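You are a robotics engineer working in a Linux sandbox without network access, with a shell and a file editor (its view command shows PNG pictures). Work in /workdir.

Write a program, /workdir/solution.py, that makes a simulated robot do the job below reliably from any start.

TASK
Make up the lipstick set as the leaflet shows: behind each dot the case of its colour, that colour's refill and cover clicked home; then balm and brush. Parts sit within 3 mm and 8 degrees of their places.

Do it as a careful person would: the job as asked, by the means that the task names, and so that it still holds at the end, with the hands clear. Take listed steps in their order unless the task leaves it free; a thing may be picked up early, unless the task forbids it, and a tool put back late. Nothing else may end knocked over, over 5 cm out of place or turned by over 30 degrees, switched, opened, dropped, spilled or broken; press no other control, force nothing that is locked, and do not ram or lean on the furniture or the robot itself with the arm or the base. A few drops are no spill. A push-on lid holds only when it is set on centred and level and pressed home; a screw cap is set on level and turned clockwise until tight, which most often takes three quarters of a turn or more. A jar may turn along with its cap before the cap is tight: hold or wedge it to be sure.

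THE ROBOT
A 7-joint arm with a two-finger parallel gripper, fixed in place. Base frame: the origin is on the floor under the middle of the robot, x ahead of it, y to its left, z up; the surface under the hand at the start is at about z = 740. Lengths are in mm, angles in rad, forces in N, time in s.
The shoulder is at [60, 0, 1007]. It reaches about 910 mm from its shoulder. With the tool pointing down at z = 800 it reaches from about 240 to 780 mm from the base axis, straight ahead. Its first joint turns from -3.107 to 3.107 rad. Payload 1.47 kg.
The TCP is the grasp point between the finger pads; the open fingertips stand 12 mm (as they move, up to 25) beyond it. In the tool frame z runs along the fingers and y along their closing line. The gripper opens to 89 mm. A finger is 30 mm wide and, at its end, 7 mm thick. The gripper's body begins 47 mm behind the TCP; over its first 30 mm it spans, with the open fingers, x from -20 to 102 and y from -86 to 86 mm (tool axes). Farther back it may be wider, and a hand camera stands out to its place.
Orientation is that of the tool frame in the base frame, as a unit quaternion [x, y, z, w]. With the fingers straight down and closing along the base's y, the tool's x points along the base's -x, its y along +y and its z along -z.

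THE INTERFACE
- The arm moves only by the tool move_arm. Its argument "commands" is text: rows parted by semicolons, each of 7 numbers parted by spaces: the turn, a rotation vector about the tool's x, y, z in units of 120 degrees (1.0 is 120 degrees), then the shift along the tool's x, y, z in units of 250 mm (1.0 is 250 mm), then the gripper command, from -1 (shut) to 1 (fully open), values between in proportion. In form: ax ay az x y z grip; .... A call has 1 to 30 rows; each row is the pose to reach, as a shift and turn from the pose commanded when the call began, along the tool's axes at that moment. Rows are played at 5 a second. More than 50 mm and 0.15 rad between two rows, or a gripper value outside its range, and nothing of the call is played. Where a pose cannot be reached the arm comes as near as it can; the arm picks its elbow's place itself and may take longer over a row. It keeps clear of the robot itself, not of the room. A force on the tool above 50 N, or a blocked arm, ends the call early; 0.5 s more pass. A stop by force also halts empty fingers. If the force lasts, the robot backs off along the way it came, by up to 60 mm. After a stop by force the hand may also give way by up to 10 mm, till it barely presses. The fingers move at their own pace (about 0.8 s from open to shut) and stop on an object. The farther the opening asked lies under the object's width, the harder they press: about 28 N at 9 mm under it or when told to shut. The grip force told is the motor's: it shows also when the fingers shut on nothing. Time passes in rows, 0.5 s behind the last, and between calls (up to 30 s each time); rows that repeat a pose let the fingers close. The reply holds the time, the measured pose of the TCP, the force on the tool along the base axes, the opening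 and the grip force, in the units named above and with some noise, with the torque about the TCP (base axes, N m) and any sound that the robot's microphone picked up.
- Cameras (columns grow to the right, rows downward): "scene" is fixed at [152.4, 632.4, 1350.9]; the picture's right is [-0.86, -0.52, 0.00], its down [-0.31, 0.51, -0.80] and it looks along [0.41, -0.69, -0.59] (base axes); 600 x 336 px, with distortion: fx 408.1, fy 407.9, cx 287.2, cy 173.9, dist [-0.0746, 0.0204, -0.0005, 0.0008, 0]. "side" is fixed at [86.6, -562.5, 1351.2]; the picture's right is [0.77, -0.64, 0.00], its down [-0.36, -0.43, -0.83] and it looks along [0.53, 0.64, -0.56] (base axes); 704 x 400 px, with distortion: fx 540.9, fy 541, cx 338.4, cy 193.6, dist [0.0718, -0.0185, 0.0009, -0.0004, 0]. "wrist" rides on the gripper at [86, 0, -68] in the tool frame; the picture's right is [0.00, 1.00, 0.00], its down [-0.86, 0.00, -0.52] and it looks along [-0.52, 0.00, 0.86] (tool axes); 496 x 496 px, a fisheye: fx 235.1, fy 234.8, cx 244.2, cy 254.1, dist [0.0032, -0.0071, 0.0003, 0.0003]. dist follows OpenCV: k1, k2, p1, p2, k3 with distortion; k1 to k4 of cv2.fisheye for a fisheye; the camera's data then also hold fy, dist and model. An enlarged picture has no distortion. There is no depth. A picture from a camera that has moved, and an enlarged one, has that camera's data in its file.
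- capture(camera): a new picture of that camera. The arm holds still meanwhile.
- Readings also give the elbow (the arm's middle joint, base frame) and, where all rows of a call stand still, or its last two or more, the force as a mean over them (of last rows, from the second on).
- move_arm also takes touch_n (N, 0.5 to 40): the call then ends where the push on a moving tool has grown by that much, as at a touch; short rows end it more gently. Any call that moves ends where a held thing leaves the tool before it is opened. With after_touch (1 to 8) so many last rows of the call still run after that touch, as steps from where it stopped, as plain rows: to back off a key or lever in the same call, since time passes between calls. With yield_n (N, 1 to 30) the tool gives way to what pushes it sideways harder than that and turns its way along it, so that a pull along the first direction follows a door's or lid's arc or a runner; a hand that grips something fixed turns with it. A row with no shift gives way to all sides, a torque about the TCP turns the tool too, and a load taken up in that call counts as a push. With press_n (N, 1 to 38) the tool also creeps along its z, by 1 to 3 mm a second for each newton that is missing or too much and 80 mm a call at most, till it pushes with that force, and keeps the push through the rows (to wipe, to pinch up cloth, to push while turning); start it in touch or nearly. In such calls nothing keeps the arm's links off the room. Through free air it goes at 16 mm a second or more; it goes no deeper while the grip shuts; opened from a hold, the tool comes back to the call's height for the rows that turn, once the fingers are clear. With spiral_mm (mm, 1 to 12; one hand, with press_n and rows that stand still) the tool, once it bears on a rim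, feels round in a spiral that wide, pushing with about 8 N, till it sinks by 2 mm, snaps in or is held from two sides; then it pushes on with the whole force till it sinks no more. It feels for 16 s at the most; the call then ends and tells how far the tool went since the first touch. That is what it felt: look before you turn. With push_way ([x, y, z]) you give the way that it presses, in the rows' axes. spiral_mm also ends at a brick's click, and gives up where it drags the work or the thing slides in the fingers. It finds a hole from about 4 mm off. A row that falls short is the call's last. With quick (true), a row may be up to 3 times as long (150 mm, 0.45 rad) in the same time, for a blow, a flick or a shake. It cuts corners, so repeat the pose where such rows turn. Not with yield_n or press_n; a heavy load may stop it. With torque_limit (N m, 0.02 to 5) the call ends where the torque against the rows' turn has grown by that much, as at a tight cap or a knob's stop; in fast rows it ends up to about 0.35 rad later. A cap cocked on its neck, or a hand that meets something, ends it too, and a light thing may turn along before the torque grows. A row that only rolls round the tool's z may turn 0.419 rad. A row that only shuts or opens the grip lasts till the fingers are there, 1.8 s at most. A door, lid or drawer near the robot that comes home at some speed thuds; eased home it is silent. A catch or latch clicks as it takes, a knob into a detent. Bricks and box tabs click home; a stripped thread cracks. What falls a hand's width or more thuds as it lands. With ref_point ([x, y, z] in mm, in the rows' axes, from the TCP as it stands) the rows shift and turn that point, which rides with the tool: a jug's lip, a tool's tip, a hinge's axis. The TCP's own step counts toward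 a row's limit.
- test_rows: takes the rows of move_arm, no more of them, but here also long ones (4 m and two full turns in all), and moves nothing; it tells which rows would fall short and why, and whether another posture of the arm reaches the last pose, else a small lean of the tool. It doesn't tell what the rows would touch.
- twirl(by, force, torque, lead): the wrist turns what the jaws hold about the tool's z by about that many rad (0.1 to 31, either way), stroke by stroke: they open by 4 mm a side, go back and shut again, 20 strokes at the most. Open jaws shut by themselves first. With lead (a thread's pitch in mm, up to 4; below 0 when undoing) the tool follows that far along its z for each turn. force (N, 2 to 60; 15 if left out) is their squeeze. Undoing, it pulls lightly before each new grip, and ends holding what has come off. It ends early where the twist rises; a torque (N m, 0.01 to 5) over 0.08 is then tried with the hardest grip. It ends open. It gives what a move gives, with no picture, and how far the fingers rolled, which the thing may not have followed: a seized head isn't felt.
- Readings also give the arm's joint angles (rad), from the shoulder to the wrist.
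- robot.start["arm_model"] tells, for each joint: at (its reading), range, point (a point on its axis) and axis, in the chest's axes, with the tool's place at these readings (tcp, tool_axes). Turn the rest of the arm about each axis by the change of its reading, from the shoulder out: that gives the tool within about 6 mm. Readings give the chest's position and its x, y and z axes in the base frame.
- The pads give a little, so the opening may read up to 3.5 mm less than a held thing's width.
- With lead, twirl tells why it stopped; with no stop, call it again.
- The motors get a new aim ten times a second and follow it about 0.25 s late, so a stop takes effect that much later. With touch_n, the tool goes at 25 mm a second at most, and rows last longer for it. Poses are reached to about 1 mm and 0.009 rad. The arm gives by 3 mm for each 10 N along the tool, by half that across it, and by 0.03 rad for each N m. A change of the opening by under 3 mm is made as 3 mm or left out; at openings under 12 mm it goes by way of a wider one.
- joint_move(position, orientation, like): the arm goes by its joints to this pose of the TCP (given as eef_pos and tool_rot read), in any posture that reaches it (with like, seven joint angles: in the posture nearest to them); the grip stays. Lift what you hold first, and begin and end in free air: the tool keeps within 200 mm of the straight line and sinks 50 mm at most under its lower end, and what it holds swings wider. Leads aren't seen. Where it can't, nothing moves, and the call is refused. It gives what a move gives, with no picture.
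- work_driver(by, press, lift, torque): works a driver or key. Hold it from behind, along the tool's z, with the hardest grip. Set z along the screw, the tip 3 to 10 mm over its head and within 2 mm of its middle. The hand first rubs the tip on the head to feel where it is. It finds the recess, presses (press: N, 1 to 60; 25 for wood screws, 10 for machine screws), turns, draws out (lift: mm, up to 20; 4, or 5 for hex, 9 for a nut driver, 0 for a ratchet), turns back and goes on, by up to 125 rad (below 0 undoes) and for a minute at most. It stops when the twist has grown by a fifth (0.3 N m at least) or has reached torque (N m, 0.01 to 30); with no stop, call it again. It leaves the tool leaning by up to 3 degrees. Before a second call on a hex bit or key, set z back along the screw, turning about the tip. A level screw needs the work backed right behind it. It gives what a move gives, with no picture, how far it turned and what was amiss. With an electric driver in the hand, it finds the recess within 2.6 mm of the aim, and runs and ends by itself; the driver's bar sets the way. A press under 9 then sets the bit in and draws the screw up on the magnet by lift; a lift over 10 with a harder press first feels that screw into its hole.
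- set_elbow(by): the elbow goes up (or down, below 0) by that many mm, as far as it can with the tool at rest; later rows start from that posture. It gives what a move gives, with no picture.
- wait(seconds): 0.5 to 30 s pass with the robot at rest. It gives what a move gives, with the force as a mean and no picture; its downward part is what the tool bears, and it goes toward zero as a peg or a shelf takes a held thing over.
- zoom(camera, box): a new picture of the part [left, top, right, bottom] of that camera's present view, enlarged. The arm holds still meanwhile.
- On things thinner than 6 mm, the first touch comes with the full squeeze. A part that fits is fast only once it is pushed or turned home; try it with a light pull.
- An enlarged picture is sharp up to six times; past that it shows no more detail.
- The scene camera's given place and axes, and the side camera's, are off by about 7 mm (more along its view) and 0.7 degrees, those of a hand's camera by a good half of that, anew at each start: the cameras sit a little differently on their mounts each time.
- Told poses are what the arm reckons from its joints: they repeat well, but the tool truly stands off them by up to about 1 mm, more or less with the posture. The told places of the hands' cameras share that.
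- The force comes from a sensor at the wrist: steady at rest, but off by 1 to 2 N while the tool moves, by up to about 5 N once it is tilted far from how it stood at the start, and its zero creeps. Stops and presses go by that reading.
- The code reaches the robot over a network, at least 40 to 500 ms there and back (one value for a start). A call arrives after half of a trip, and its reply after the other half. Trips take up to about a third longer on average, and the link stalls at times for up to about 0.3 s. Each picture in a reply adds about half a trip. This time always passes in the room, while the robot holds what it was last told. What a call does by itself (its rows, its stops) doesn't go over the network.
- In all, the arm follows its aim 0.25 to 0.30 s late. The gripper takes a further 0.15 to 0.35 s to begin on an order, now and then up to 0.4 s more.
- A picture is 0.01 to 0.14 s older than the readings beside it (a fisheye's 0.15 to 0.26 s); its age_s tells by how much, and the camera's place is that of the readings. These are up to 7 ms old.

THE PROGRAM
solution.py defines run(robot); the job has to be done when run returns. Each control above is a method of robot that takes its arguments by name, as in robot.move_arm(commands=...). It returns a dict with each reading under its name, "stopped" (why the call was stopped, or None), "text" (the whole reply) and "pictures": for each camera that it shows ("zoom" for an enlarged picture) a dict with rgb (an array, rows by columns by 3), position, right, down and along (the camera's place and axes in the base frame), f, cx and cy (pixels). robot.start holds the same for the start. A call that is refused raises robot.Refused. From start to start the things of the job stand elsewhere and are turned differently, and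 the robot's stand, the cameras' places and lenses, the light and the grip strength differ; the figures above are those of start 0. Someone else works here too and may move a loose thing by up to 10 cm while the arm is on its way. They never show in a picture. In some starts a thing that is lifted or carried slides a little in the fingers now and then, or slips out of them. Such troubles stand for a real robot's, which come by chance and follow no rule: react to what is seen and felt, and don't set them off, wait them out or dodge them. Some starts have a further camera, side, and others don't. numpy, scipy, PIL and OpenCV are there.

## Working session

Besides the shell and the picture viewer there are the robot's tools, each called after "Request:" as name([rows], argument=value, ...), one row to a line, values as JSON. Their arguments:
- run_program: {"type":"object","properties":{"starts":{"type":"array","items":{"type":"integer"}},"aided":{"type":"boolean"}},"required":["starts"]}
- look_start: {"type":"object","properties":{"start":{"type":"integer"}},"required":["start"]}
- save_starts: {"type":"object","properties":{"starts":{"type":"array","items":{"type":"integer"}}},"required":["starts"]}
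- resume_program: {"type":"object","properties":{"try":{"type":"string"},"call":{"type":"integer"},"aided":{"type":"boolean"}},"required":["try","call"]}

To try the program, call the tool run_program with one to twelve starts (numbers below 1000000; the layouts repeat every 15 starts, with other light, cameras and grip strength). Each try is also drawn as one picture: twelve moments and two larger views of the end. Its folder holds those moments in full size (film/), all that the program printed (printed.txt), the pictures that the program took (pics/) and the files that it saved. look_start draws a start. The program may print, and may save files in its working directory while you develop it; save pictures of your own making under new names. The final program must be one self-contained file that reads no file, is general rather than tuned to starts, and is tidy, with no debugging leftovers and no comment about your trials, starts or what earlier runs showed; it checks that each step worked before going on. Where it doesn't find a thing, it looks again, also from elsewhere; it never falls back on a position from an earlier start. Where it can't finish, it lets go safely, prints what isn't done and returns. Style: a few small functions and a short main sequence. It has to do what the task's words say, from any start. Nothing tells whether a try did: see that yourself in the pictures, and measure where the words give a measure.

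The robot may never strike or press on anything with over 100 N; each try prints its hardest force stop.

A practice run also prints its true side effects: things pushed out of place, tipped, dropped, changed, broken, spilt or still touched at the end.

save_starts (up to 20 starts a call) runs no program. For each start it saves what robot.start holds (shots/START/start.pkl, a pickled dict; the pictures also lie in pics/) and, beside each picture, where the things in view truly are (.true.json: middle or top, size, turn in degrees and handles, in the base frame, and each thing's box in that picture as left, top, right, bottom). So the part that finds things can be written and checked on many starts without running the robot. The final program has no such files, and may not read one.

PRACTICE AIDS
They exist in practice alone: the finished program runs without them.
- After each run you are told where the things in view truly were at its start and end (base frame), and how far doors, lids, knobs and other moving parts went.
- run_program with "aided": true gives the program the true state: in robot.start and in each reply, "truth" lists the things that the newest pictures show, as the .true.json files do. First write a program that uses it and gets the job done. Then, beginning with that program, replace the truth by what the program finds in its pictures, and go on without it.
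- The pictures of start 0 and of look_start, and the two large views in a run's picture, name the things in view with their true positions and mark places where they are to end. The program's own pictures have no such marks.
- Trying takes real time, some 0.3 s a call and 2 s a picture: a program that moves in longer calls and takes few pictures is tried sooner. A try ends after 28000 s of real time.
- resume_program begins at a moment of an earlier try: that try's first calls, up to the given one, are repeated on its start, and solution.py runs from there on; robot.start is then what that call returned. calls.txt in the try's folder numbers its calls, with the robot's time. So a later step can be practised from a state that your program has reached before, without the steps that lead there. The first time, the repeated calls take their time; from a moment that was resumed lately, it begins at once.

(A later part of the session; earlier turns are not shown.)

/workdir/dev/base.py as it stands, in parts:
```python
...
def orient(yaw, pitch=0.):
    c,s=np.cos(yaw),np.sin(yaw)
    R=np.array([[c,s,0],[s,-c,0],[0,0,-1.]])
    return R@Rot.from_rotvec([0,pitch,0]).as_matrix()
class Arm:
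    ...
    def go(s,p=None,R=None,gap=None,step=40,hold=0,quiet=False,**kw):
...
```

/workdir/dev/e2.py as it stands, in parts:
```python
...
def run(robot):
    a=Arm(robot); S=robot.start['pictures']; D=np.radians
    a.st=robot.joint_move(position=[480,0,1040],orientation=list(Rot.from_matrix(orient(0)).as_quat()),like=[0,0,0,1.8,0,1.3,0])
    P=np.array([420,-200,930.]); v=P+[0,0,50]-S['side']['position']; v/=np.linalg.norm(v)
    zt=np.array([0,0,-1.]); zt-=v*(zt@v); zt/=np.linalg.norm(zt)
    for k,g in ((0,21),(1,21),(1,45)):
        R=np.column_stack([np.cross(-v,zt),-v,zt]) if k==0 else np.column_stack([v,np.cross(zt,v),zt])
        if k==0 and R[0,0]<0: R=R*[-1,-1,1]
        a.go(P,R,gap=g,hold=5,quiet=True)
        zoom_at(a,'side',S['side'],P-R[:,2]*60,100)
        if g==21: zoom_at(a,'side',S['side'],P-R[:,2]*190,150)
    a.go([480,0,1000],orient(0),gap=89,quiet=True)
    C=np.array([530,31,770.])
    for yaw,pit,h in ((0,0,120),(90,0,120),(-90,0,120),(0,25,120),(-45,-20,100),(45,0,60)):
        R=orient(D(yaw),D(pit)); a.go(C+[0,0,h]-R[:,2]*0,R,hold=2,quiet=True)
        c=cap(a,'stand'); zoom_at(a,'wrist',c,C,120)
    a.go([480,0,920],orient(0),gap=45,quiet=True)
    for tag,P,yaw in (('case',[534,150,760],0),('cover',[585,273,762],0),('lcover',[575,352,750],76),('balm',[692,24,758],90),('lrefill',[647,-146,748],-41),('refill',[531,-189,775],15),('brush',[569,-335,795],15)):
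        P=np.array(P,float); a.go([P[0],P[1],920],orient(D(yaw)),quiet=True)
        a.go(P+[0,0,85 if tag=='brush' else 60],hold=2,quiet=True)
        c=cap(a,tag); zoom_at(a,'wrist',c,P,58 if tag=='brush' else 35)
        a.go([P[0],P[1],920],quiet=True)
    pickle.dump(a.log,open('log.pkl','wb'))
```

```bash
cd /workdir; sed -E 's/ q \[[^]]*\]//; s/; the commanded pose now lies on the row.s line, as far along as the tool got//g; s/ ang \[[^]]*\]//' runs/006_start0/out.txt | cut -c1-250; python3 -c "
import cv2,numpy as np,pickle
L=pickle.load(open('runs/006_start0/log.pkl','rb'))
ims=[cv2.resize(l[4]['rgb'],(330,330))[:,:,::-1] for l in L]
cv2.imwrite('v/a.png',np.vstack([np.hstack(ims[1::4]),np.hstack(ims[3::4])]))
"
```

```text
[479.9  99.8 900.3]
[[479.7 479.8 480.5 481.1 481.1 481.1 479.7 479.7]
 [ 99.8  99.8 100.2  99.3  99.4  99.4 100.   99.9]
 [900.2 900.2 899.9 900.2 900.2 900.2 900.1 899.9]]
[[479.7 480.2 480.3 480.3 480.3 480.3 479.8 479.8]
 [ 99.9  99.2  99.   99.   99.   99.   99.8  99.8]
 [900.  900.1 900.  900.1 900.1 900.  900.1 900. ]]
[[479.8 479.8 479.9 479.9 479.9 479.9 479.8 479.8]
 [ 99.8  99.8 100.  100.  100.  100.   99.9  99.9]
 [900.1 900.  899.  899.2 899.1 899.2 900.2 900. ]]
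[479.8, 99.9, 900.1] [479.8, 99.9, 900.1]
== case
go [534. 150. 789.] -> [534.7 150.  789.1] F [0.1, -0.4, -0.2] gap 34.7 0.0 None []
go [534.7 150.  789.1] -> [534.9 150.1 789.4] F [0.1, -0.6, -0.2] gap 20.8 24.4 None []
go [557.95  36.46 825.  ] -> [557.9  36.5 825.6] F [0.2, -0.1, -0.9] gap 20.8 24.7 None []
go [557.95  36.46 760.  ] -> [557.8  36.4 801.2] F [0.8, -0.5, 0.6] gap 20.8 24.7 stopped in row 4: the force on the tool changed by as much as was asked []
    54.4 ["stopped in row 4: the force on the tool changed by as much as was asked"] {}
go [557.8  36.4 801.2] -> [559.2  37.8 801.3] F [-0.9, -0.7, 0.8] gap 20.8 24.5 stopped in row 4: it sank and bears again, or is held from two sides; the commanded pose is now the measured one []
    60.5 ['the tool went since the first touch: [1.2, 1.2, 0.1]', 'stopped in row 4: it sank and bears again, or is held from two sides; the commanded pose is now the measured one'] {}
go [559.2  37.8 801.8] -> [559.3  37.7 801.3] F [-0.2, -0.6, 0.3] gap 30.7 0.0 None []
== refill
go [ 556.5 -286.   792.5] -> [ 561.5 -289.9  803.7] F [0.7, -2.4, 29.1] gap 31.9 7.8 None []
go [ 561.5 -289.9  803.7] -> [ 563.6 -287.4  807.5] F [0.2, 2.6, 34.8] gap 15.5 19.5 None []
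go [557.95  36.46 846.5 ] -> [560.2  36.2 852.7] F [-4.2, -2.4, 30.2] gap 11.2 16.6 None []
go [557.95  36.46 760.  ] -> [561.1  36.8 853.7] F [-0.1, -0.3, 4.1] gap 11.2 17.6 stopped in row 1: the force on the tool changed by as much as was asked []
    86.8 ['stops so far: 1, the hardest at 50 N', "stopped in row 1: the force on the tool changed by as much as was asked"] {}
go [561.1  36.8 853.7] -> [561.1  36.5 853.7] F [0.2, -0.2, 5.0] gap 11.2 16.7 None []
    88.8 ['stops so far: 1, the hardest at 50 N'] {}
go [561.1  36.5 853.7] -> [562.2  36.4 853.4] F [-2.0, -0.1, 10.2] gap 11.2 17.1 None []
    91.0 ['stops so far: 1, the hardest at 50 N'] {}
go [562.2  36.4 853.4] -> [562.8  36.8 853.3] F [-2.9, 0.5, 14.6] gap 11.2 16.7 None []
    93.0 ['stops so far: 1, the hardest at 50 N'] {}
go [562.8  36.8 853.3] -> [563.6  37.1 853.2] F [-5.0, -0.1, 19.7] gap 11.2 17.0 None []
    95.0 ['stops so far: 1, the hardest at 50 N'] {}
go [563.6  37.1 853.2] -> [564.   37.3 853.1] F [-6.3, -0.5, 24.5] gap 11.2 17.3 None []
    97.1 ['stops so far: 1, the hardest at 50 N'] {}
go [564.   37.3 853.6] -> [560.6  36.4 839.7] F [0.3, -0.2, 0.2] gap 25.7 0.1 None []
== cover
go [585. 273. 783.] -> [585.6 273.2 783.5] F [-0.2, -0.5, -0.2] gap 34.4 0.1 None []
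go [585.6 273.2 783.5] -> [585.5 273.1 783.3] F [-0.2, -0.2, -0.1] gap 20.8 23.4 None []
go [557.95  36.46 882.  ] -> [557.4  36.5 882.8] F [0.3, -0.4, 0.5] gap 20.8 23.8 None []
go [557.95  36.46 760.  ] -> [557.7  36.6 836.6] F [0.0, -0.1, 0.5] gap 20.8 23.4 stopped in row 6: the force on the tool changed by as much as was asked []
    124.3 ['stops so far: 1, the hardest at 50 N', "stopped in row 6: the force on the tool changed by as much as was asked"] {}
go [557.7  36.6 836.6] -> [558.7  36.9 836.5] F [-0.5, -0.5, 5.0] gap 20.8 23.4 None []
    126.4 ['stops so far: 1, the hardest at 50 N'] {}
go [558.7  36.9 836.5] -> [559.4  36.9 836.4] F [-1.2, -0.3, 9.4] gap 20.8 23.3 None []
    128.4 ['stops so far: 1, the hardest at 50 N'] {}
go [559.4  36.9 836.4] -> [559.4  37.  834.9] F [-3.4, -0.2, 15.2] gap 20.8 23.0 None []
    130.4 ['heard: snap', 'stops so far: 1, the hardest at 50 N'] {'heard': 'snap'}
go [559.4  37.  834.9] -> [559.6  37.5 830.2] F [-6.1, -0.4, 19.0] gap 20.5 23.0 None []
    132.5 ['stops so far: 1, the hardest at 50 N'] {}
go [559.6  37.5 830.2] -> [559.6  38.1 819.6] F [-5.6, 0.9, 18.4] gap 20.5 23.2 None []
    134.6 ['stops so far: 1, the hardest at 50 N'] {}
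go [559.6  38.1 820.1] -> [557.3  36.5 809.3] F [-0.1, -0.3, -0.4] gap 30.7 0.1 None []
== balm
go [692.  24. 788.] -> [692.8  24.  788.4] F [-0.3, -0.2, -0.3] gap 45.6 0.1 None []
go [692.8  24.  788.4] -> [692.6  23.9 788.1] F [-0.3, -0.2, -0.2] gap 31.6 22.2 None []
go [473.19  22.17 824.  ] -> [473.7  22.2 824.3] F [0.3, -0.1, -0.6] gap 31.6 22.6 None []
go [473.19  22.17 760.  ] -> [473.4  21.9 800.2] F [0.0, -0.2, 1.2] gap 31.6 21.8 stopped in row 4: the force on the tool changed by as much as was asked []
    164.9 ['stops so far: 1, the hardest at 50 N', "stopped in row 4: the force on the tool changed by as much as was asked"] {}
go [473.4  21.9 800.2] -> [472.   22.7 799.8] F [-0.6, -0.2, 5.1] gap 31.6 21.9 None []
    182.3 ['the tool went since the first touch: [-1.7, 0.9, 0.0]', 'stops so far: 1, the hardest at 50 N'] {}
go [472.   22.7 800.3] -> [470.3  23.3 797. ] F [0.1, -0.3, -0.2] gap 41.5 0.0 None []
== brush
go [ 569.3 -334.7  815. ] -> [ 569.7 -334.3  815.2] F [-0.2, 0.0, -0.1] gap 25.7 0.0 None []
go [ 569.7 -334.3  815.2] -> [ 569.5 -334.4  815. ] F [-0.1, 0.1, 0.1] gap 12.1 20.0 None []
go [566.68 -13.39 846.  ] -> [569.1 -11.8 850.2] F [1.2, 0.6, 21.4] gap 12.1 20.4 None []
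go [566.68 -13.39 760.  ] -> [568.  -11.7 845.2] F [-0.2, -0.1, -0.7] gap 11.5 20.4 stopped in row 2: the force on the tool changed by as much as was asked []
    210.8 ['stops so far: 1, the hardest at 50 N', "stopped in row 2: the force on the tool changed by as much as was asked"] {}
go [568.  -11.7 845.2] -> [565.1 -16.  813.7] F [-0.1, -0.8, 0.4] gap 11.5 20.2 stopped in row 4: it sank and bears again, or is held from two sides; the commanded pose is now the measured one []
    223.4 ['the tool went since the first touch: [-4.7, -3.8, -26.5]', 'stops so far: 1, the hardest at 50 N', 'stopped in row 4: it sank and bears again, or is held from two sides; the commanded pose is now the measured one'] {}
go [565.1 -16.  814.2] -> [565.1 -16.  813.7] F [-0.4, -0.3, 0.1] gap 21.7 0.1 None []
```

View /workdir/v/a.png

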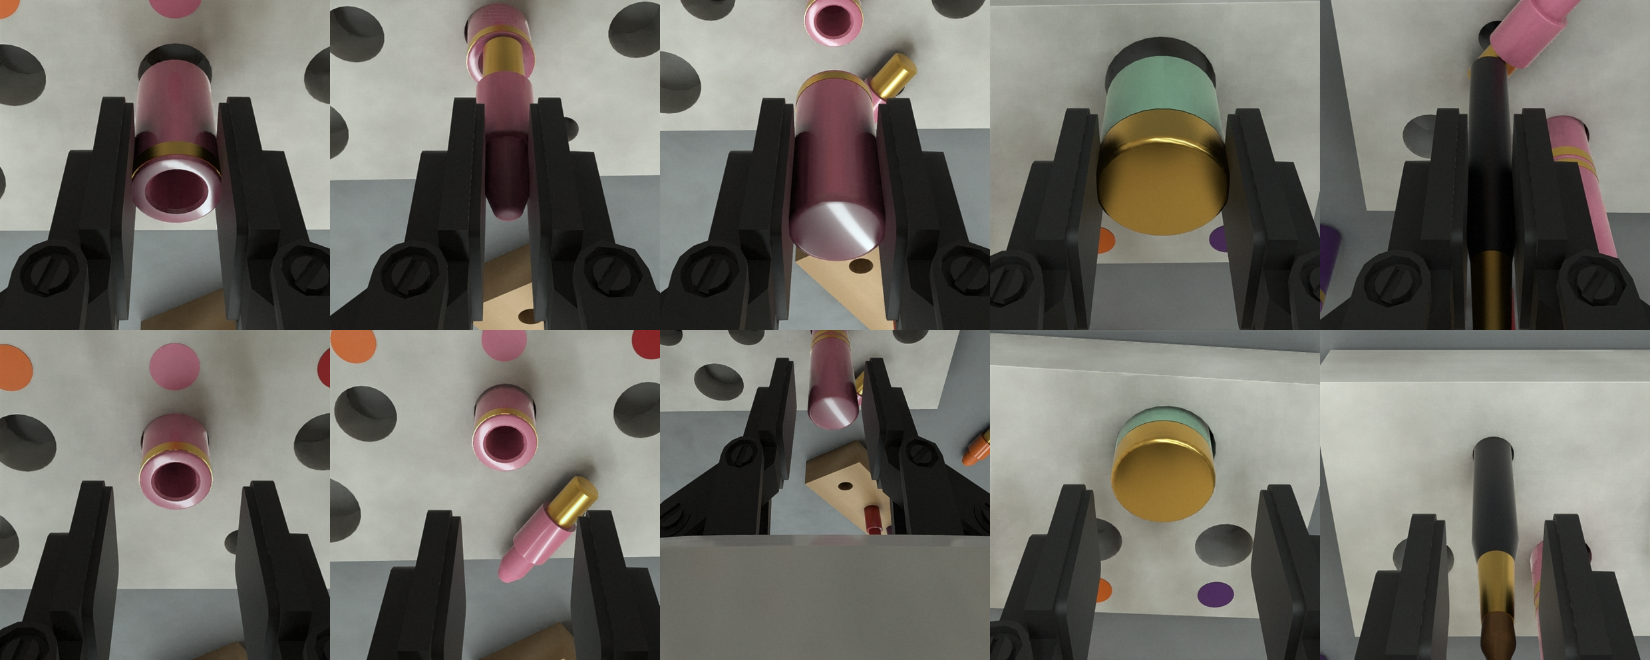

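Request:
save_starts(starts=[15,16,17,18,19,20,21,22,23,24,25,26,27,28,29,30,31,32,33,34])

```text
shots/15: start.pkl, pics/000_scene.true.json, pics/000_wrist.true.json, pics/000_side.true.json
shots/16: start.pkl, pics/000_scene.true.json, pics/000_wrist.true.json, pics/000_side.true.json
shots/17: start.pkl, pics/000_scene.true.json, pics/000_wrist.true.json, pics/000_side.true.json
shots/18: start.pkl, pics/000_scene.true.json, pics/000_wrist.true.json, pics/000_side.true.json
shots/19: start.pkl, pics/000_scene.true.json, pics/000_wrist.true.json, pics/000_side.true.json
shots/20: start.pkl, pics/000_scene.true.json, pics/000_wrist.true.json, pics/000_side.true.json
shots/21: start.pkl, pics/000_scene.true.json, pics/000_wrist.true.json, pics/000_side.true.json
shots/22: start.pkl, pics/000_scene.true.json, pics/000_wrist.true.json, pics/000_side.true.json
shots/23: start.pkl, pics/000_scene.true.json, pics/000_wrist.true.json, pics/000_side.true.json
shots/24: start.pkl, pics/000_scene.true.json, pics/000_wrist.true.json, pics/000_side.true.json
shots/25: start.pkl, pics/000_scene.true.json, pics/000_wrist.true.json, pics/000_side.true.json
shots/26: start.pkl, pics/000_scene.true.json, pics/000_wrist.true.json, pics/000_side.true.json
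shots/27: start.pkl, pics/000_scene.true.json, pics/000_wrist.true.json, pics/000_side.true.json
shots/28: start.pkl, pics/000_scene.true.json, pics/000_wrist.true.json, pics/000_side.true.json
shots/29: start.pkl, pics/000_scene.true.json, pics/000_wrist.true.json, pics/000_side.true.json
shots/30: start.pkl, pics/000_scene.true.json, pics/000_wrist.true.json, pics/000_side.true.json
shots/31: start.pkl, pics/000_scene.true.json, pics/000_wrist.true.json, pics/000_side.true.json
shots/32: start.pkl, pics/000_scene.true.json, pics/000_wrist.true.json, pics/000_side.true.json
shots/33: start.pkl, pics/000_scene.true.json, pics/000_wrist.true.json, pics/000_side.true.json
shots/34: start.pkl, pics/000_scene.true.json, pics/000_wrist.true.json, pics/000_side.true.json
```

```bash
cd /workdir; cat > dev/col.py <<'EOF'
import pickle,json,numpy as np,cv2
W=np.full((560,1500,3),255,np.uint8); tiles=[]
cols={'red':(0,0,255),'pink':(200,120,255),'orange':(0,140,255),'purple':(160,0,120),'balm':(0,170,0),'holder':(30,70,110),'brush':(0,0,0),'stand':(160,160,160)}
for s in range(35):
    d=pickle.load(open(f'shots/{s}/start.pkl','rb')); im=d['pictures']['wrist']['rgb'].astype(np.float32)
    tab=np.median(im[120:280,100:400].reshape(-1,3),0); print(s,tab.astype(int),list(d['pictures'])[2:],end='; ')
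    hsv=cv2.cvtColor(im/tab*.4,cv2.COLOR_RGB2HSV); tiles.append(cv2.resize(d['pictures']['wrist']['rgb'][90:340,:,::-1],(300,151),interpolation=cv2.INTER_AREA))
    for t in json.load(open(f'shots/{s}/pics/000_wrist.true.json'))['things']:
        k=[c for c in cols if c in t['name'].split()]
        if not k: continue
        l,u,r,b=t['box']; P=hsv[max(u,0):b,max(l,0):r].reshape(-1,3); P=P[(P[:,1]>.15)|(k[0] in('brush','stand'))]
        if not len(P): continue
        for h,sa,v in P[np.random.randint(len(P),size=40)]:
            cv2.circle(W,(int((h+180)%360*2.4),int(540-sa*520)),1,cols[k[0]],-1); cv2.circle(W,(int(900+v/.4*200),int(540-sa*520)),1,cols[k[0]],-1)
for h in range(0,360,20): x=int((h+180)%360*2.4); cv2.line(W,(x,0),(x,545),(200,200,200)); cv2.putText(W,str(h),(x,556),0,.4,(0,0,0))
for v in np.arange(0,3,.5): x=int(900+v*200); cv2.line(W,(x,0),(x,545),(200,200,200)); cv2.putText(W,str(v),(x,556),0,.4,(0,0,0))
for v in np.arange(0,1.1,.1): y=int(540-v*520); cv2.line(W,(0,y),(1499,y),(200,200,200)); cv2.putText(W,'%.1f'%v,(0,y),0,.4,(0,0,0))
cv2.imwrite('v/a.png',np.vstack([W]+[np.hstack(tiles[i:i+5]) for i in range(10,35,5)]))
EOF
python3 dev/col.py | sed "s/\['side'\]//g"
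```

```text
0 [109 113 110] ; 1 [137 135 130] ; 2 [166 156 144] ; Traceback (most recent call last):
  File "/workdir/dev/col.py", line 11, in <module>
    l,u,r,b=t['box']; P=hsv[max(u,0):b,max(l,0):r].reshape(-1,3); P=P[(P[:,1]>.15)|(k[0] in('brush','stand'))]
            ~^^^^^^^
KeyError: 'box'
```

View /workdir/v/a.png

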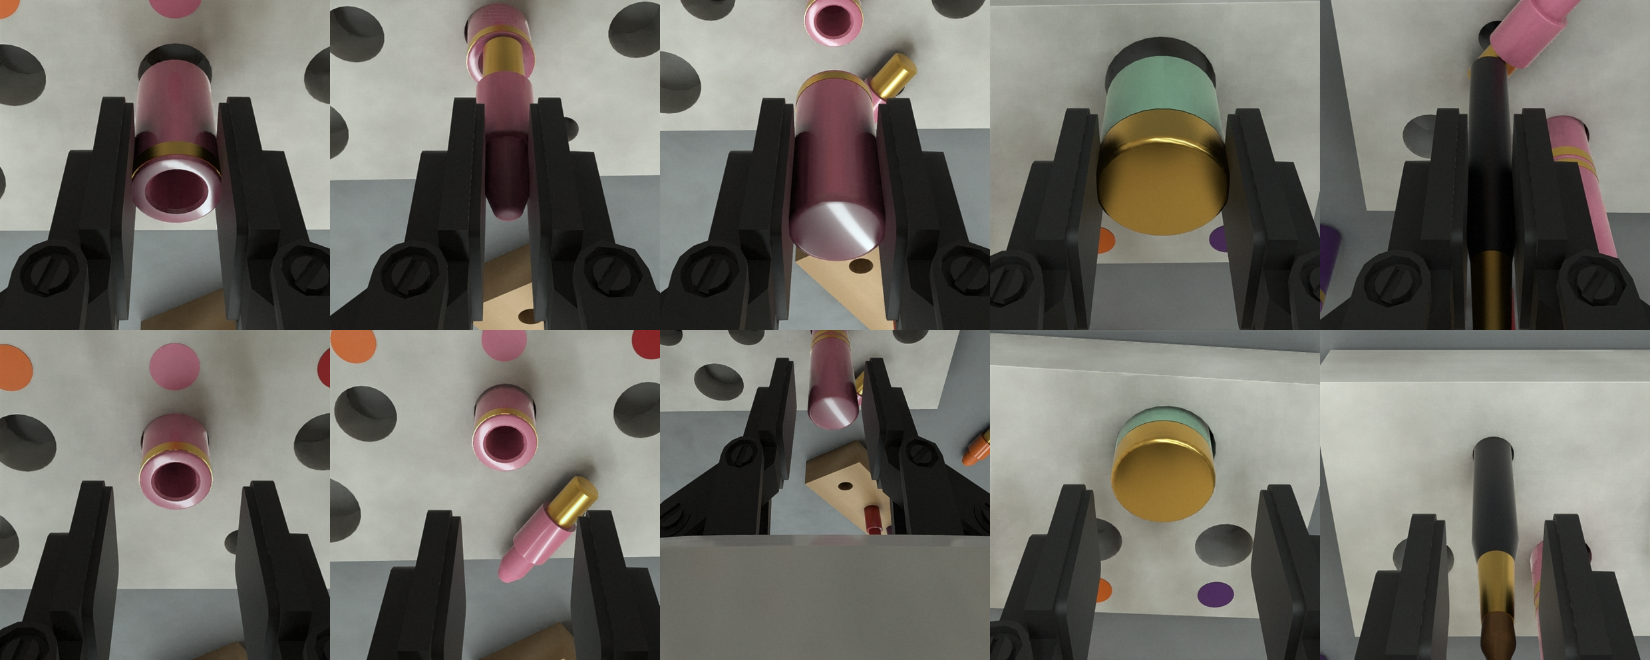

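```bash
cd /workdir; sed -i "s/if not k: continue/if not k or 'box' not in t: continue/" dev/col.py; python3 dev/col.py | sed "s/\['side'\]//g" && cp v/a.png v/col.png
```

```text
0 [109 113 110] ; 1 [137 135 130] ; 2 [166 156 144] ; 3 [120 110 102] ; 4 [122 118 110] ; 5 [120 116 112] ; 6 [135 129 119] ; 7 [148 141 135] ; 8 [118 112 107] ; 9 [126 124 121] ; 10 [139 130 114] ; 11 [106 110 109] ; 12 [113 106 100] ; 13 [112 111 112] ; 14 [103  97  95] ; 15 [144 142 142] ; 16 [141 142 143] ; 17 [83 79 71] ; 18 [131 126 120] ; 19 [135 134 132] ; 20 [117 112 107] ; 21 [ 98 101 103] ; 22 [127 127 121] ; 23 [141 135 132] ; 24 [153 153 152] ; 25 [156 156 149] ; 26 [145 132 123] ; 27 [131 134 136] ; 28 [122 117 113] ; 29 [98 96 93] ; 30 [143 146 146] ; 31 [115 109 104] ; 32 [123 116 116] ; 33 [188 178 160] ; 34 [145 145 143] ; 
```

View /workdir/v/col.png

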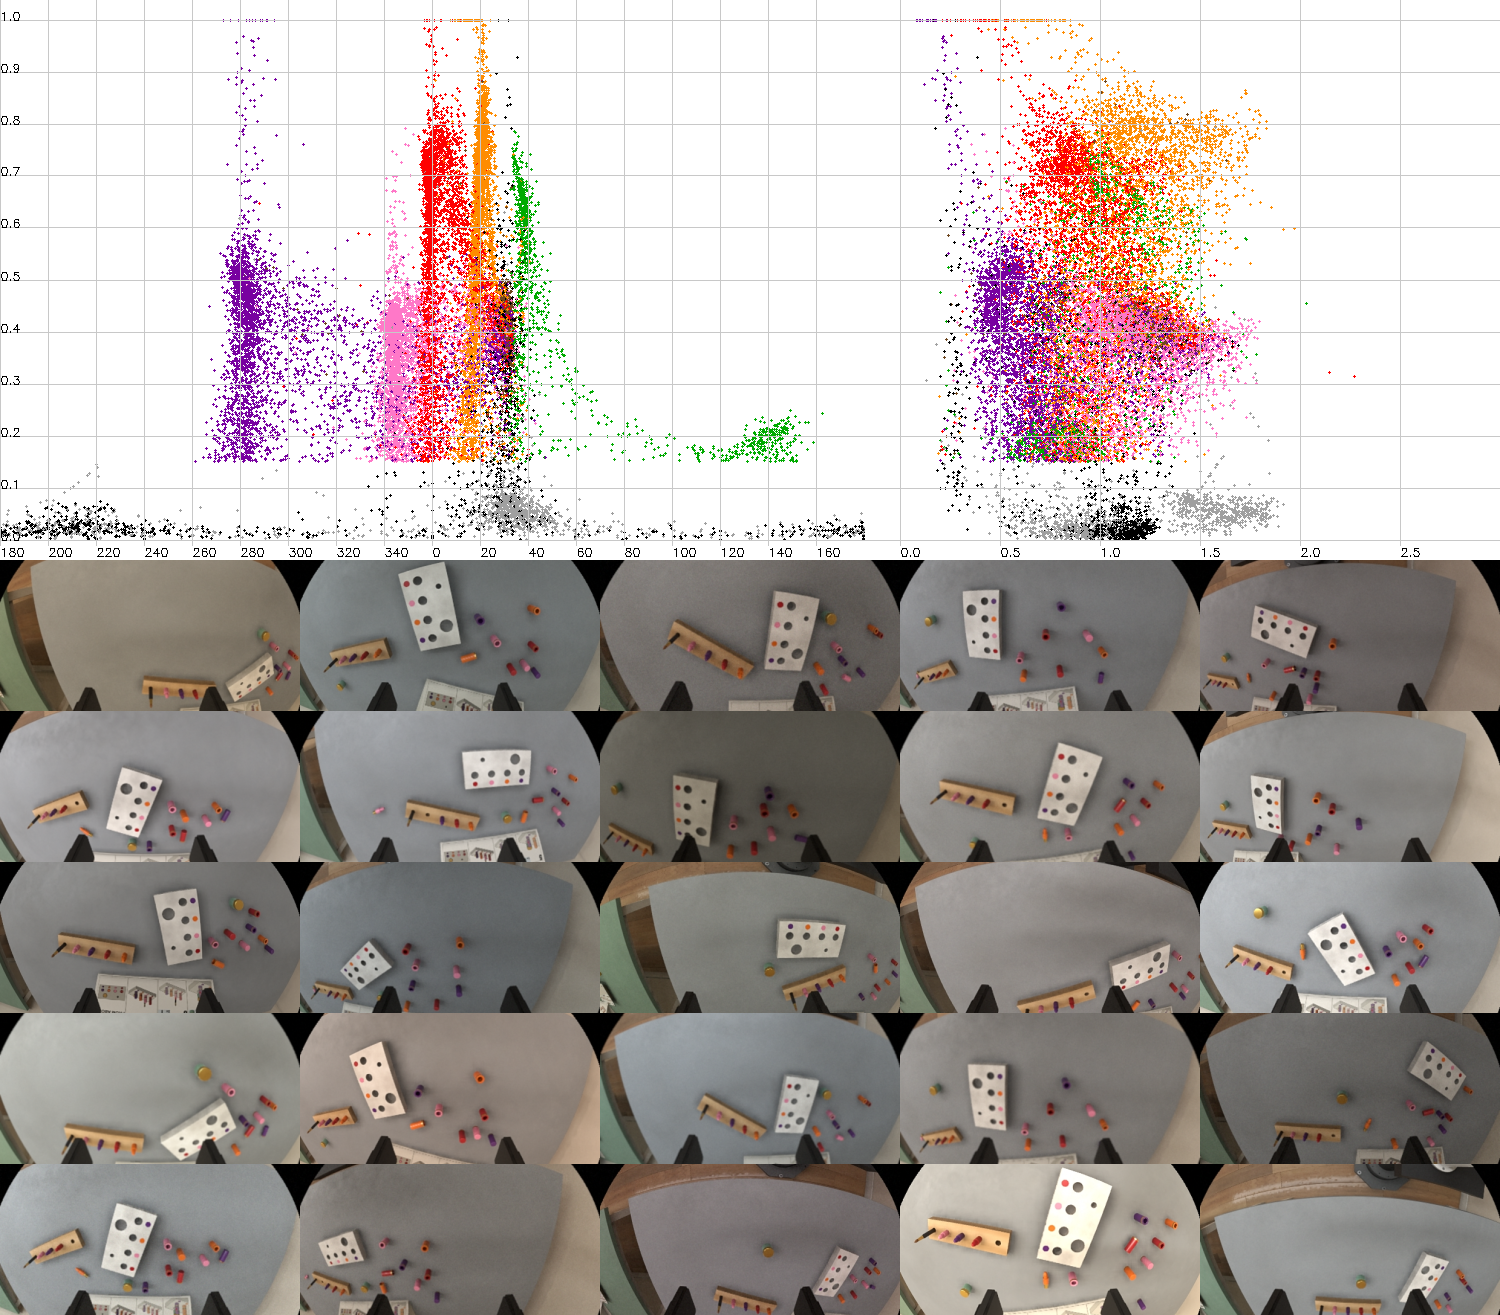

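```bash
cd /workdir; cat > dev/e4.py <<'EOF'
def cap(a,tag):
    r=a.r.capture(camera='wrist'); c=r['pictures']['wrist']
    a.log.append((tag,a.p,a.R,a.st['finger_gap'],c)); 
    for t in r.get('truth',[]) if isinstance(r.get('truth'),list) else r['truth']['things']: a.T[t['name']]=t
    return c
def run(robot):
    a=Arm(robot); D=np.radians; a.T={}
    a.st=robot.joint_move(position=[440,0,1020],orientation=list(Rot.from_matrix(orient(0)).as_quat()),like=[0,0,0,1.8,0,1.3,0])
    for y in (-375,-125,125,375):
        a.go([490,y,910],orient(0,D(15)),quiet=True); cap(a,'survey')
    C=np.array(a.T['lipstick stand']['centre'])+[0,0,15]; C[0]=min(C[0],590)
    for yaw in (80,0,-80):
        a.go(C+[0,0,110],orient(D(yaw)),quiet=True); cap(a,'stand')
    names=[n for n,t in a.T.items() if 'leaflet' not in n and t['size'][0]<50 and t['centre'][0]<660 and np.hypot(t['centre'][0]-60,t['centre'][1])<690]
    rng=np.random.default_rng(int(a.log[0][4]['rgb'].sum()))
    ly=[n for n in names if a.T[n]['tilt']>45][:2]
    for n in ly+list(rng.permutation([n for n in names if n not in ly]))[:4-len(ly)]:
        P=np.array(a.T[n]['centre']); a.go([P[0],P[1],890],orient(D(rng.choice([-90,90]))),gap=36,quiet=True)
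        a.go([P[0],P[1],a.T[n]['foot_top_z'][1]+50 if P[1]>0 else 885],quiet=True); cap(a,str(n)); a.go([P[0],P[1],890],quiet=True)
    pickle.dump((a.log,a.T,robot.start['arm_model']),open('log.pkl','wb'))
EOF
cat dev/base.py dev/e4.py > solution.py
```

```text
(no output)
```

Request:
run_program(starts=[4,6,10,17,33,14], aided=true)

```text
start 4: the program ran to its end; ended at 49 s after 31 calls; force stops 0; side effects: none; picture: runs/008_start4/film.png
truly, at the start (base frame, mm): lipstick stand middle [499.0, 4.0, 755.0], turned 166.0 degrees; red lipstick case middle [512.0, 229.0, 760.0], turned -74.0 degrees; pink lipstick case middle [647.0, 11.0, 760.0], turned -99.0 degrees; orange lipstick case middle [474.0, 185.0, 760.0], turned -95.0 degrees; purple lipstick case middle [599.0, 175.0, 760.0], turned -94.0 degrees; lip brush middle [615.0, -370.0, 795.0], turned -94.0 degrees; lip balm pot middle [495.0, -228.0, 758.0], turned 120.0 degrees; red lipstick refill middle [625.0, -220.0, 775.0], turned -94.0 degrees; red lipstick cover middle [679.0, 54.0, 762.0], turned -85.0 degrees; pink lipstick refill middle [618.0, -320.0, 775.0], turned -94.0 degrees; pink lipstick cover middle [688.0, 234.0, 762.0], turned -129.0 degrees; orange lipstick refill middle [629.0, -170.0, 775.0], turned -94.0 degrees; orange lipstick cover middle [639.0, 135.0, 762.0], turned -101.0 degrees; purple lipstick refill middle [622.0, -270.0, 775.0], turned -94.0 degrees; purple lipstick cover middle [569.0, 312.0, 762.0], turned -98.0 degrees
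truly, at the end (base frame, mm): lipstick stand middle [499.0, 4.0, 755.0], turned 166.0 degrees; red lipstick case middle [512.0, 229.0, 760.0], turned -74.0 degrees; pink lipstick case middle [647.0, 11.0, 760.0], turned -99.0 degrees; orange lipstick case middle [474.0, 185.0, 760.0], turned -95.0 degrees; purple lipstick case middle [599.0, 175.0, 760.0], turned -94.0 degrees; lip brush middle [615.0, -370.0, 795.0], turned -94.0 degrees; lip balm pot middle [495.0, -228.0, 758.0], turned 120.0 degrees; red lipstick refill middle [625.0, -220.0, 775.0], turned -94.0 degrees; red lipstick cover middle [679.0, 54.0, 762.0], turned -85.0 degrees; pink lipstick refill middle [618.0, -320.0, 775.0], turned -94.0 degrees; pink lipstick cover middle [688.0, 234.0, 762.0], turned -129.0 degrees; orange lipstick refill middle [629.0, -170.0, 775.0], turned -94.0 degrees; orange lipstick cover middle [639.0, 135.0, 762.0], turned -101.0 degrees; purple lipstick refill middle [622.0, -270.0, 775.0], turned -94.0 degrees; purple lipstick cover middle [569.0, 312.0, 762.0], turned -98.0 degrees; leaflet middle [855.0, -130.0, 873.0], turned -83.0 degrees

start 6: the program ran to its end; ended at 49 s after 31 calls; force stops 0; side effects: none; picture: runs/008_start6/film.png
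truly, at the start (base frame, mm): lipstick stand middle [552.0, -47.0, 755.0], turned -57.0 degrees; red lipstick case middle [483.0, 129.0, 760.0], turned -99.0 degrees; pink lipstick case middle [537.0, 151.0, 760.0], turned -121.0 degrees; orange lipstick case middle [463.0, 282.0, 760.0], turned -71.0 degrees; purple lipstick case middle [625.0, 126.0, 760.0], turned -60.0 degrees; lip brush middle [688.0, -408.0, 795.0], turned -93.0 degrees; lip balm pot middle [692.0, -14.0, 758.0], turned 107.0 degrees; red lipstick refill middle [696.0, -258.0, 775.0], turned -93.0 degrees; red lipstick cover middle [718.0, 208.0, 762.0], turned -90.0 degrees; pink lipstick refill middle [721.0, -500.0, 748.0], turned 161.0 degrees; pink lipstick cover middle [562.0, 277.0, 762.0], turned -121.0 degrees; orange lipstick refill middle [699.0, -209.0, 775.0], turned -93.0 degrees; orange lipstick cover middle [735.0, 87.0, 762.0], turned -101.0 degrees; purple lipstick refill middle [694.0, -308.0, 775.0], turned -93.0 degrees; purple lipstick cover middle [644.0, 288.0, 762.0], turned -120.0 degrees
truly, at the end (base frame, mm): lipstick stand middle [552.0, -47.0, 755.0], turned -57.0 degrees; red lipstick case middle [483.0, 129.0, 760.0], turned -99.0 degrees; pink lipstick case middle [537.0, 151.0, 760.0], turned -121.0 degrees; orange lipstick case middle [463.0, 282.0, 760.0], turned -71.0 degrees; purple lipstick case middle [625.0, 126.0, 760.0], turned -60.0 degrees; lip brush middle [688.0, -408.0, 795.0], turned -93.0 degrees; lip balm pot middle [692.0, -14.0, 758.0], turned 107.0 degrees; red lipstick refill middle [696.0, -258.0, 775.0], turned -93.0 degrees; red lipstick cover middle [718.0, 208.0, 762.0], turned -90.0 degrees; pink lipstick refill middle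 [721.0, -500.0, 748.0], turned 161.0 degrees; pink lipstick cover middle [562.0, 277.0, 762.0], turned -121.0 degrees; orange lipstick refill middle [699.0, -209.0, 775.0], turned -93.0 degrees; orange lipstick cover middle [735.0, 87.0, 762.0], turned -101.0 degrees; purple lipstick refill middle [694.0, -308.0, 775.0], turned -93.0 degrees; purple lipstick cover middle [644.0, 288.0, 762.0], turned -120.0 degrees

start 10: the program ran to its end; ended at 52 s after 31 calls; force stops 0; side effects: none; picture: runs/008_start10/film.png
truly, at the start (base frame, mm): lipstick stand middle [634.0, 73.0, 755.0], turned 130.0 degrees; red lipstick case middle [517.0, 284.0, 760.0], turned -99.0 degrees; pink lipstick case middle [491.0, 125.0, 760.0], turned -99.0 degrees; orange lipstick case middle [531.0, 327.0, 760.0], turned -93.0 degrees; purple lipstick case middle [591.0, 219.0, 760.0], turned 142.0 degrees; lip brush middle [648.0, -319.0, 795.0], turned -98.0 degrees; lip balm pot middle [452.0, 46.0, 758.0], turned -9.0 degrees; red lipstick refill middle [667.0, -170.0, 775.0], turned -98.0 degrees; red lipstick cover middle [642.0, 277.0, 750.0], turned -17.0 degrees; pink lipstick refill middle [654.0, -269.0, 775.0], turned -98.0 degrees; pink lipstick cover middle [578.0, 280.0, 762.0], turned -83.0 degrees; orange lipstick refill middle [674.0, -121.0, 775.0], turned -98.0 degrees; orange lipstick cover middle [719.0, 241.0, 762.0], turned -93.0 degrees; purple lipstick refill middle [661.0, -220.0, 775.0], turned -98.0 degrees; purple lipstick cover middle [650.0, 370.0, 750.0], turned 9.0 degrees; refill holder middle [661.0, -220.0, 752.0], turned -98.0 degrees
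truly, at the end (base frame, mm): lipstick stand middle [634.0, 73.0, 755.0], turned 130.0 degrees; red lipstick case middle [517.0, 284.0, 760.0], turned -99.0 degrees; pink lipstick case middle [491.0, 125.0, 760.0], turned -99.0 degrees; orange lipstick case middle [531.0, 327.0, 760.0], turned -93.0 degrees; purple lipstick case middle [591.0, 219.0, 760.0], turned 142.0 degrees; lip brush middle [648.0, -319.0, 795.0], turned -98.0 degrees; lip balm pot middle [452.0, 46.0, 758.0], turned -9.0 degrees; red lipstick refill middle [667.0, -170.0, 775.0], turned -98.0 degrees; red lipstick cover middle [642.0, 277.0, 750.0], turned -17.0 degrees; pink lipstick refill middle [654.0, -269.0, 775.0], turned -98.0 degrees; pink lipstick cover middle [578.0, 280.0, 762.0], turned -83.0 degrees; orange lipstick refill middle [674.0, -121.0, 775.0], turned -98.0 degrees; orange lipstick cover middle [719.0, 241.0, 762.0], turned -93.0 degrees; purple lipstick refill middle [661.0, -220.0, 775.0], turned -98.0 degrees; purple lipstick cover middle [650.0, 370.0, 750.0], turned 9.0 degrees

start 17: the program ran to its end; ended at 54 s after 31 calls; force stops 0; side effects: none; picture: runs/008_start17/film.png
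truly, at the start (base frame, mm): lipstick stand middle [587.0, 92.0, 755.0], turned -14.0 degrees; red lipstick case middle [576.0, 282.0, 760.0], turned -119.0 degrees; pink lipstick case middle [613.0, 203.0, 760.0], turned 91.0 degrees; orange lipstick case middle [579.0, 359.0, 760.0], turned -115.0 degrees; purple lipstick case middle [529.0, 291.0, 760.0], turned -54.0 degrees; lip brush middle [683.0, -352.0, 795.0], turned -111.0 degrees; lip balm pot middle [491.0, -191.0, 758.0], turned 101.0 degrees; red lipstick refill middle [737.0, -212.0, 775.0], turned -111.0 degrees; red lipstick cover middle [713.0, 259.0, 762.0], turned -98.0 degrees; pink lipstick refill middle [701.0, -306.0, 775.0], turned -111.0 degrees; pink lipstick cover middle [653.0, 307.0, 762.0], turned -125.0 degrees; orange lipstick refill middle [755.0, -166.0, 775.0], turned -111.0 degrees; orange lipstick cover middle [728.0, 184.0, 762.0], turned -94.0 degrees; purple lipstick refill middle [719.0, -259.0, 775.0], turned -111.0 degrees; purple lipstick cover middle [690.0, 411.0, 750.0], turned 71.0 degrees
truly, at the end (base frame, mm): lipstick stand middle [587.0, 92.0, 755.0], turned -14.0 degrees; red lipstick case middle [576.0, 282.0, 760.0], turned -119.0 degrees; pink lipstick case middle [613.0, 203.0, 760.0], turned 91.0 degrees; orange lipstick case middle [579.0, 359.0, 760.0], turned -115.0 degrees; purple lipstick case middle [529.0, 291.0, 760.0], turned -54.0 degrees; lip brush middle [683.0, -352.0, 795.0], turned -111.0 degrees; lip balm pot middle [491.0, -191.0, 758.0], turned 101.0 degrees; red lipstick refill middle [737.0, -212.0, 775.0], turned -111.0 degrees; red lipstick cover middle [713.0, 259.0, 762.0], turned -98.0 degrees; pink lipstick refill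 middle [701.0, -306.0, 775.0], turned -111.0 degrees; pink lipstick cover middle [653.0, 307.0, 762.0], turned -125.0 degrees; orange lipstick refill middle [755.0, -166.0, 775.0], turned -111.0 degrees; orange lipstick cover middle [728.0, 184.0, 762.0], turned -94.0 degrees; purple lipstick refill middle [719.0, -259.0, 775.0], turned -111.0 degrees; purple lipstick cover middle [690.0, 411.0, 750.0], turned 71.0 degrees; leaflet middle [942.0, 140.0, 873.0], turned -107.0 degrees

start 33: the program ran to its end; ended at 48 s after 31 calls; force stops 0; side effects: none; picture: runs/008_start33/film.png
truly, at the start (base frame, mm): lipstick stand middle [451.0, 17.0, 755.0], turned -15.0 degrees; red lipstick case middle [491.0, 280.0, 760.0], turned -85.0 degrees; pink lipstick case middle [607.0, 30.0, 760.0], turned -52.0 degrees; orange lipstick case middle [426.0, 316.0, 760.0], turned -59.0 degrees; purple lipstick case middle [429.0, 193.0, 760.0], turned -99.0 degrees; lip brush middle [448.0, -349.0, 795.0], turned -105.0 degrees; lip balm pot middle [663.0, -307.0, 758.0], turned -160.0 degrees; red lipstick refill middle [486.0, -204.0, 775.0], turned -105.0 degrees; red lipstick cover middle [506.0, 188.0, 750.0], turned 154.0 degrees; pink lipstick refill middle [461.0, -300.0, 775.0], turned -105.0 degrees; pink lipstick cover middle [555.0, 256.0, 762.0], turned -108.0 degrees; orange lipstick refill middle [621.0, -43.0, 748.0], turned 2.0 degrees; orange lipstick cover middle [591.0, 203.0, 762.0], turned -83.0 degrees; purple lipstick refill middle [474.0, -252.0, 775.0], turned -105.0 degrees; purple lipstick cover middle [743.0, 322.0, 762.0], turned -109.0 degrees; refill holder middle [474.0, -252.0, 752.0], turned -105.0 degrees
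truly, at the end (base frame, mm): lipstick stand middle [451.0, 17.0, 755.0], turned -15.0 degrees; red lipstick case middle [491.0, 280.0, 760.0], turned -85.0 degrees; pink lipstick case middle [607.0, 30.0, 760.0], turned -52.0 degrees; orange lipstick case middle [426.0, 316.0, 760.0], turned -59.0 degrees; purple lipstick case middle [429.0, 193.0, 760.0], turned -99.0 degrees; lip brush middle [448.0, -349.0, 795.0], turned -105.0 degrees; lip balm pot middle [663.0, -307.0, 758.0], turned -160.0 degrees; red lipstick refill middle [486.0, -204.0, 775.0], turned -105.0 degrees; red lipstick cover middle [506.0, 188.0, 750.0], turned 154.0 degrees; pink lipstick refill middle [461.0, -300.0, 775.0], turned -105.0 degrees; pink lipstick cover middle [555.0, 256.0, 762.0], turned -108.0 degrees; orange lipstick refill middle [621.0, -43.0, 748.0], turned 2.0 degrees; orange lipstick cover middle [591.0, 203.0, 762.0], turned -83.0 degrees; purple lipstick refill middle [474.0, -252.0, 775.0], turned -105.0 degrees; purple lipstick cover middle [743.0, 322.0, 762.0], turned -109.0 degrees; refill holder middle [474.0, -252.0, 752.0], turned -105.0 degrees

start 14: the program ran to its end; ended at 46 s after 31 calls; force stops 0; side effects: none; picture: runs/008_start14/film.png
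truly, at the start (base frame, mm): lipstick stand middle [418.0, 59.0, 755.0], turned -114.0 degrees; red lipstick case middle [588.0, 158.0, 760.0], turned -11.0 degrees; pink lipstick case middle [536.0, -33.0, 760.0], turned -89.0 degrees; orange lipstick case middle [465.0, 221.0, 760.0], turned 89.0 degrees; purple lipstick case middle [576.0, 110.0, 760.0], turned 10.0 degrees; lip brush middle [650.0, -493.0, 795.0], turned -93.0 degrees; lip balm pot middle [512.0, -259.0, 758.0], turned 100.0 degrees; red lipstick refill middle [657.0, -343.0, 775.0], turned -93.0 degrees; red lipstick cover middle [570.0, 55.0, 750.0], turned 105.0 degrees; pink lipstick refill middle [652.0, -443.0, 775.0], turned -93.0 degrees; pink lipstick cover middle [708.0, 111.0, 762.0], turned -105.0 degrees; orange lipstick refill middle [623.0, -172.0, 748.0], turned -19.0 degrees; orange lipstick cover middle [706.0, -60.0, 762.0], turned -62.0 degrees; purple lipstick refill middle [655.0, -393.0, 775.0], turned -93.0 degrees; purple lipstick cover middle [644.0, 147.0, 762.0], turned -89.0 degrees
truly, at the end (base frame, mm): lipstick stand middle [418.0, 59.0, 755.0], turned -114.0 degrees; red lipstick case middle [588.0, 158.0, 760.0], turned -11.0 degrees; pink lipstick case middle [536.0, -33.0, 760.0], turned -89.0 degrees; orange lipstick case middle [465.0, 221.0, 760.0], turned 89.0 degrees; purple lipstick case middle [576.0, 110.0, 760.0], turned 10.0 degrees; lip brush middle [650.0, -493.0, 795.0], turned -93.0 degrees; lip balm pot middle [512.0, -259.0, 758.0], turned 100.0 degrees; red lipstick refill middle [657.0, -343.0, 775.0], turned -93.0 degrees; red lipstick cover middle [570.0, 55.0, 750.0], turned 105.0 degrees; pink lipstick refill middle [652.0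, -443.0, 775.0], turned -93.0 degrees; pink lipstick cover middle [708.0, 111.0, 762.0], turned -105.0 degrees; orange lipstick refill middle [623.0, -172.0, 748.0], turned -19.0 degrees; orange lipstick cover middle [706.0, -60.0, 762.0], turned -62.0 degrees; purple lipstick refill middle [655.0, -393.0, 775.0], turned -93.0 degrees; purple lipstick cover middle [644.0, 147.0, 762.0], turned -89.0 degrees; leaflet middle [855.0, 2.0, 873.0], turned -93.0 degrees
```

```bash
cd /workdir; ls runs
```

```text
002_start0
003_start0
004_start0
005_start0
006_start0
008_start10
008_start14
008_start17
008_start33
008_start4
008_start6
```

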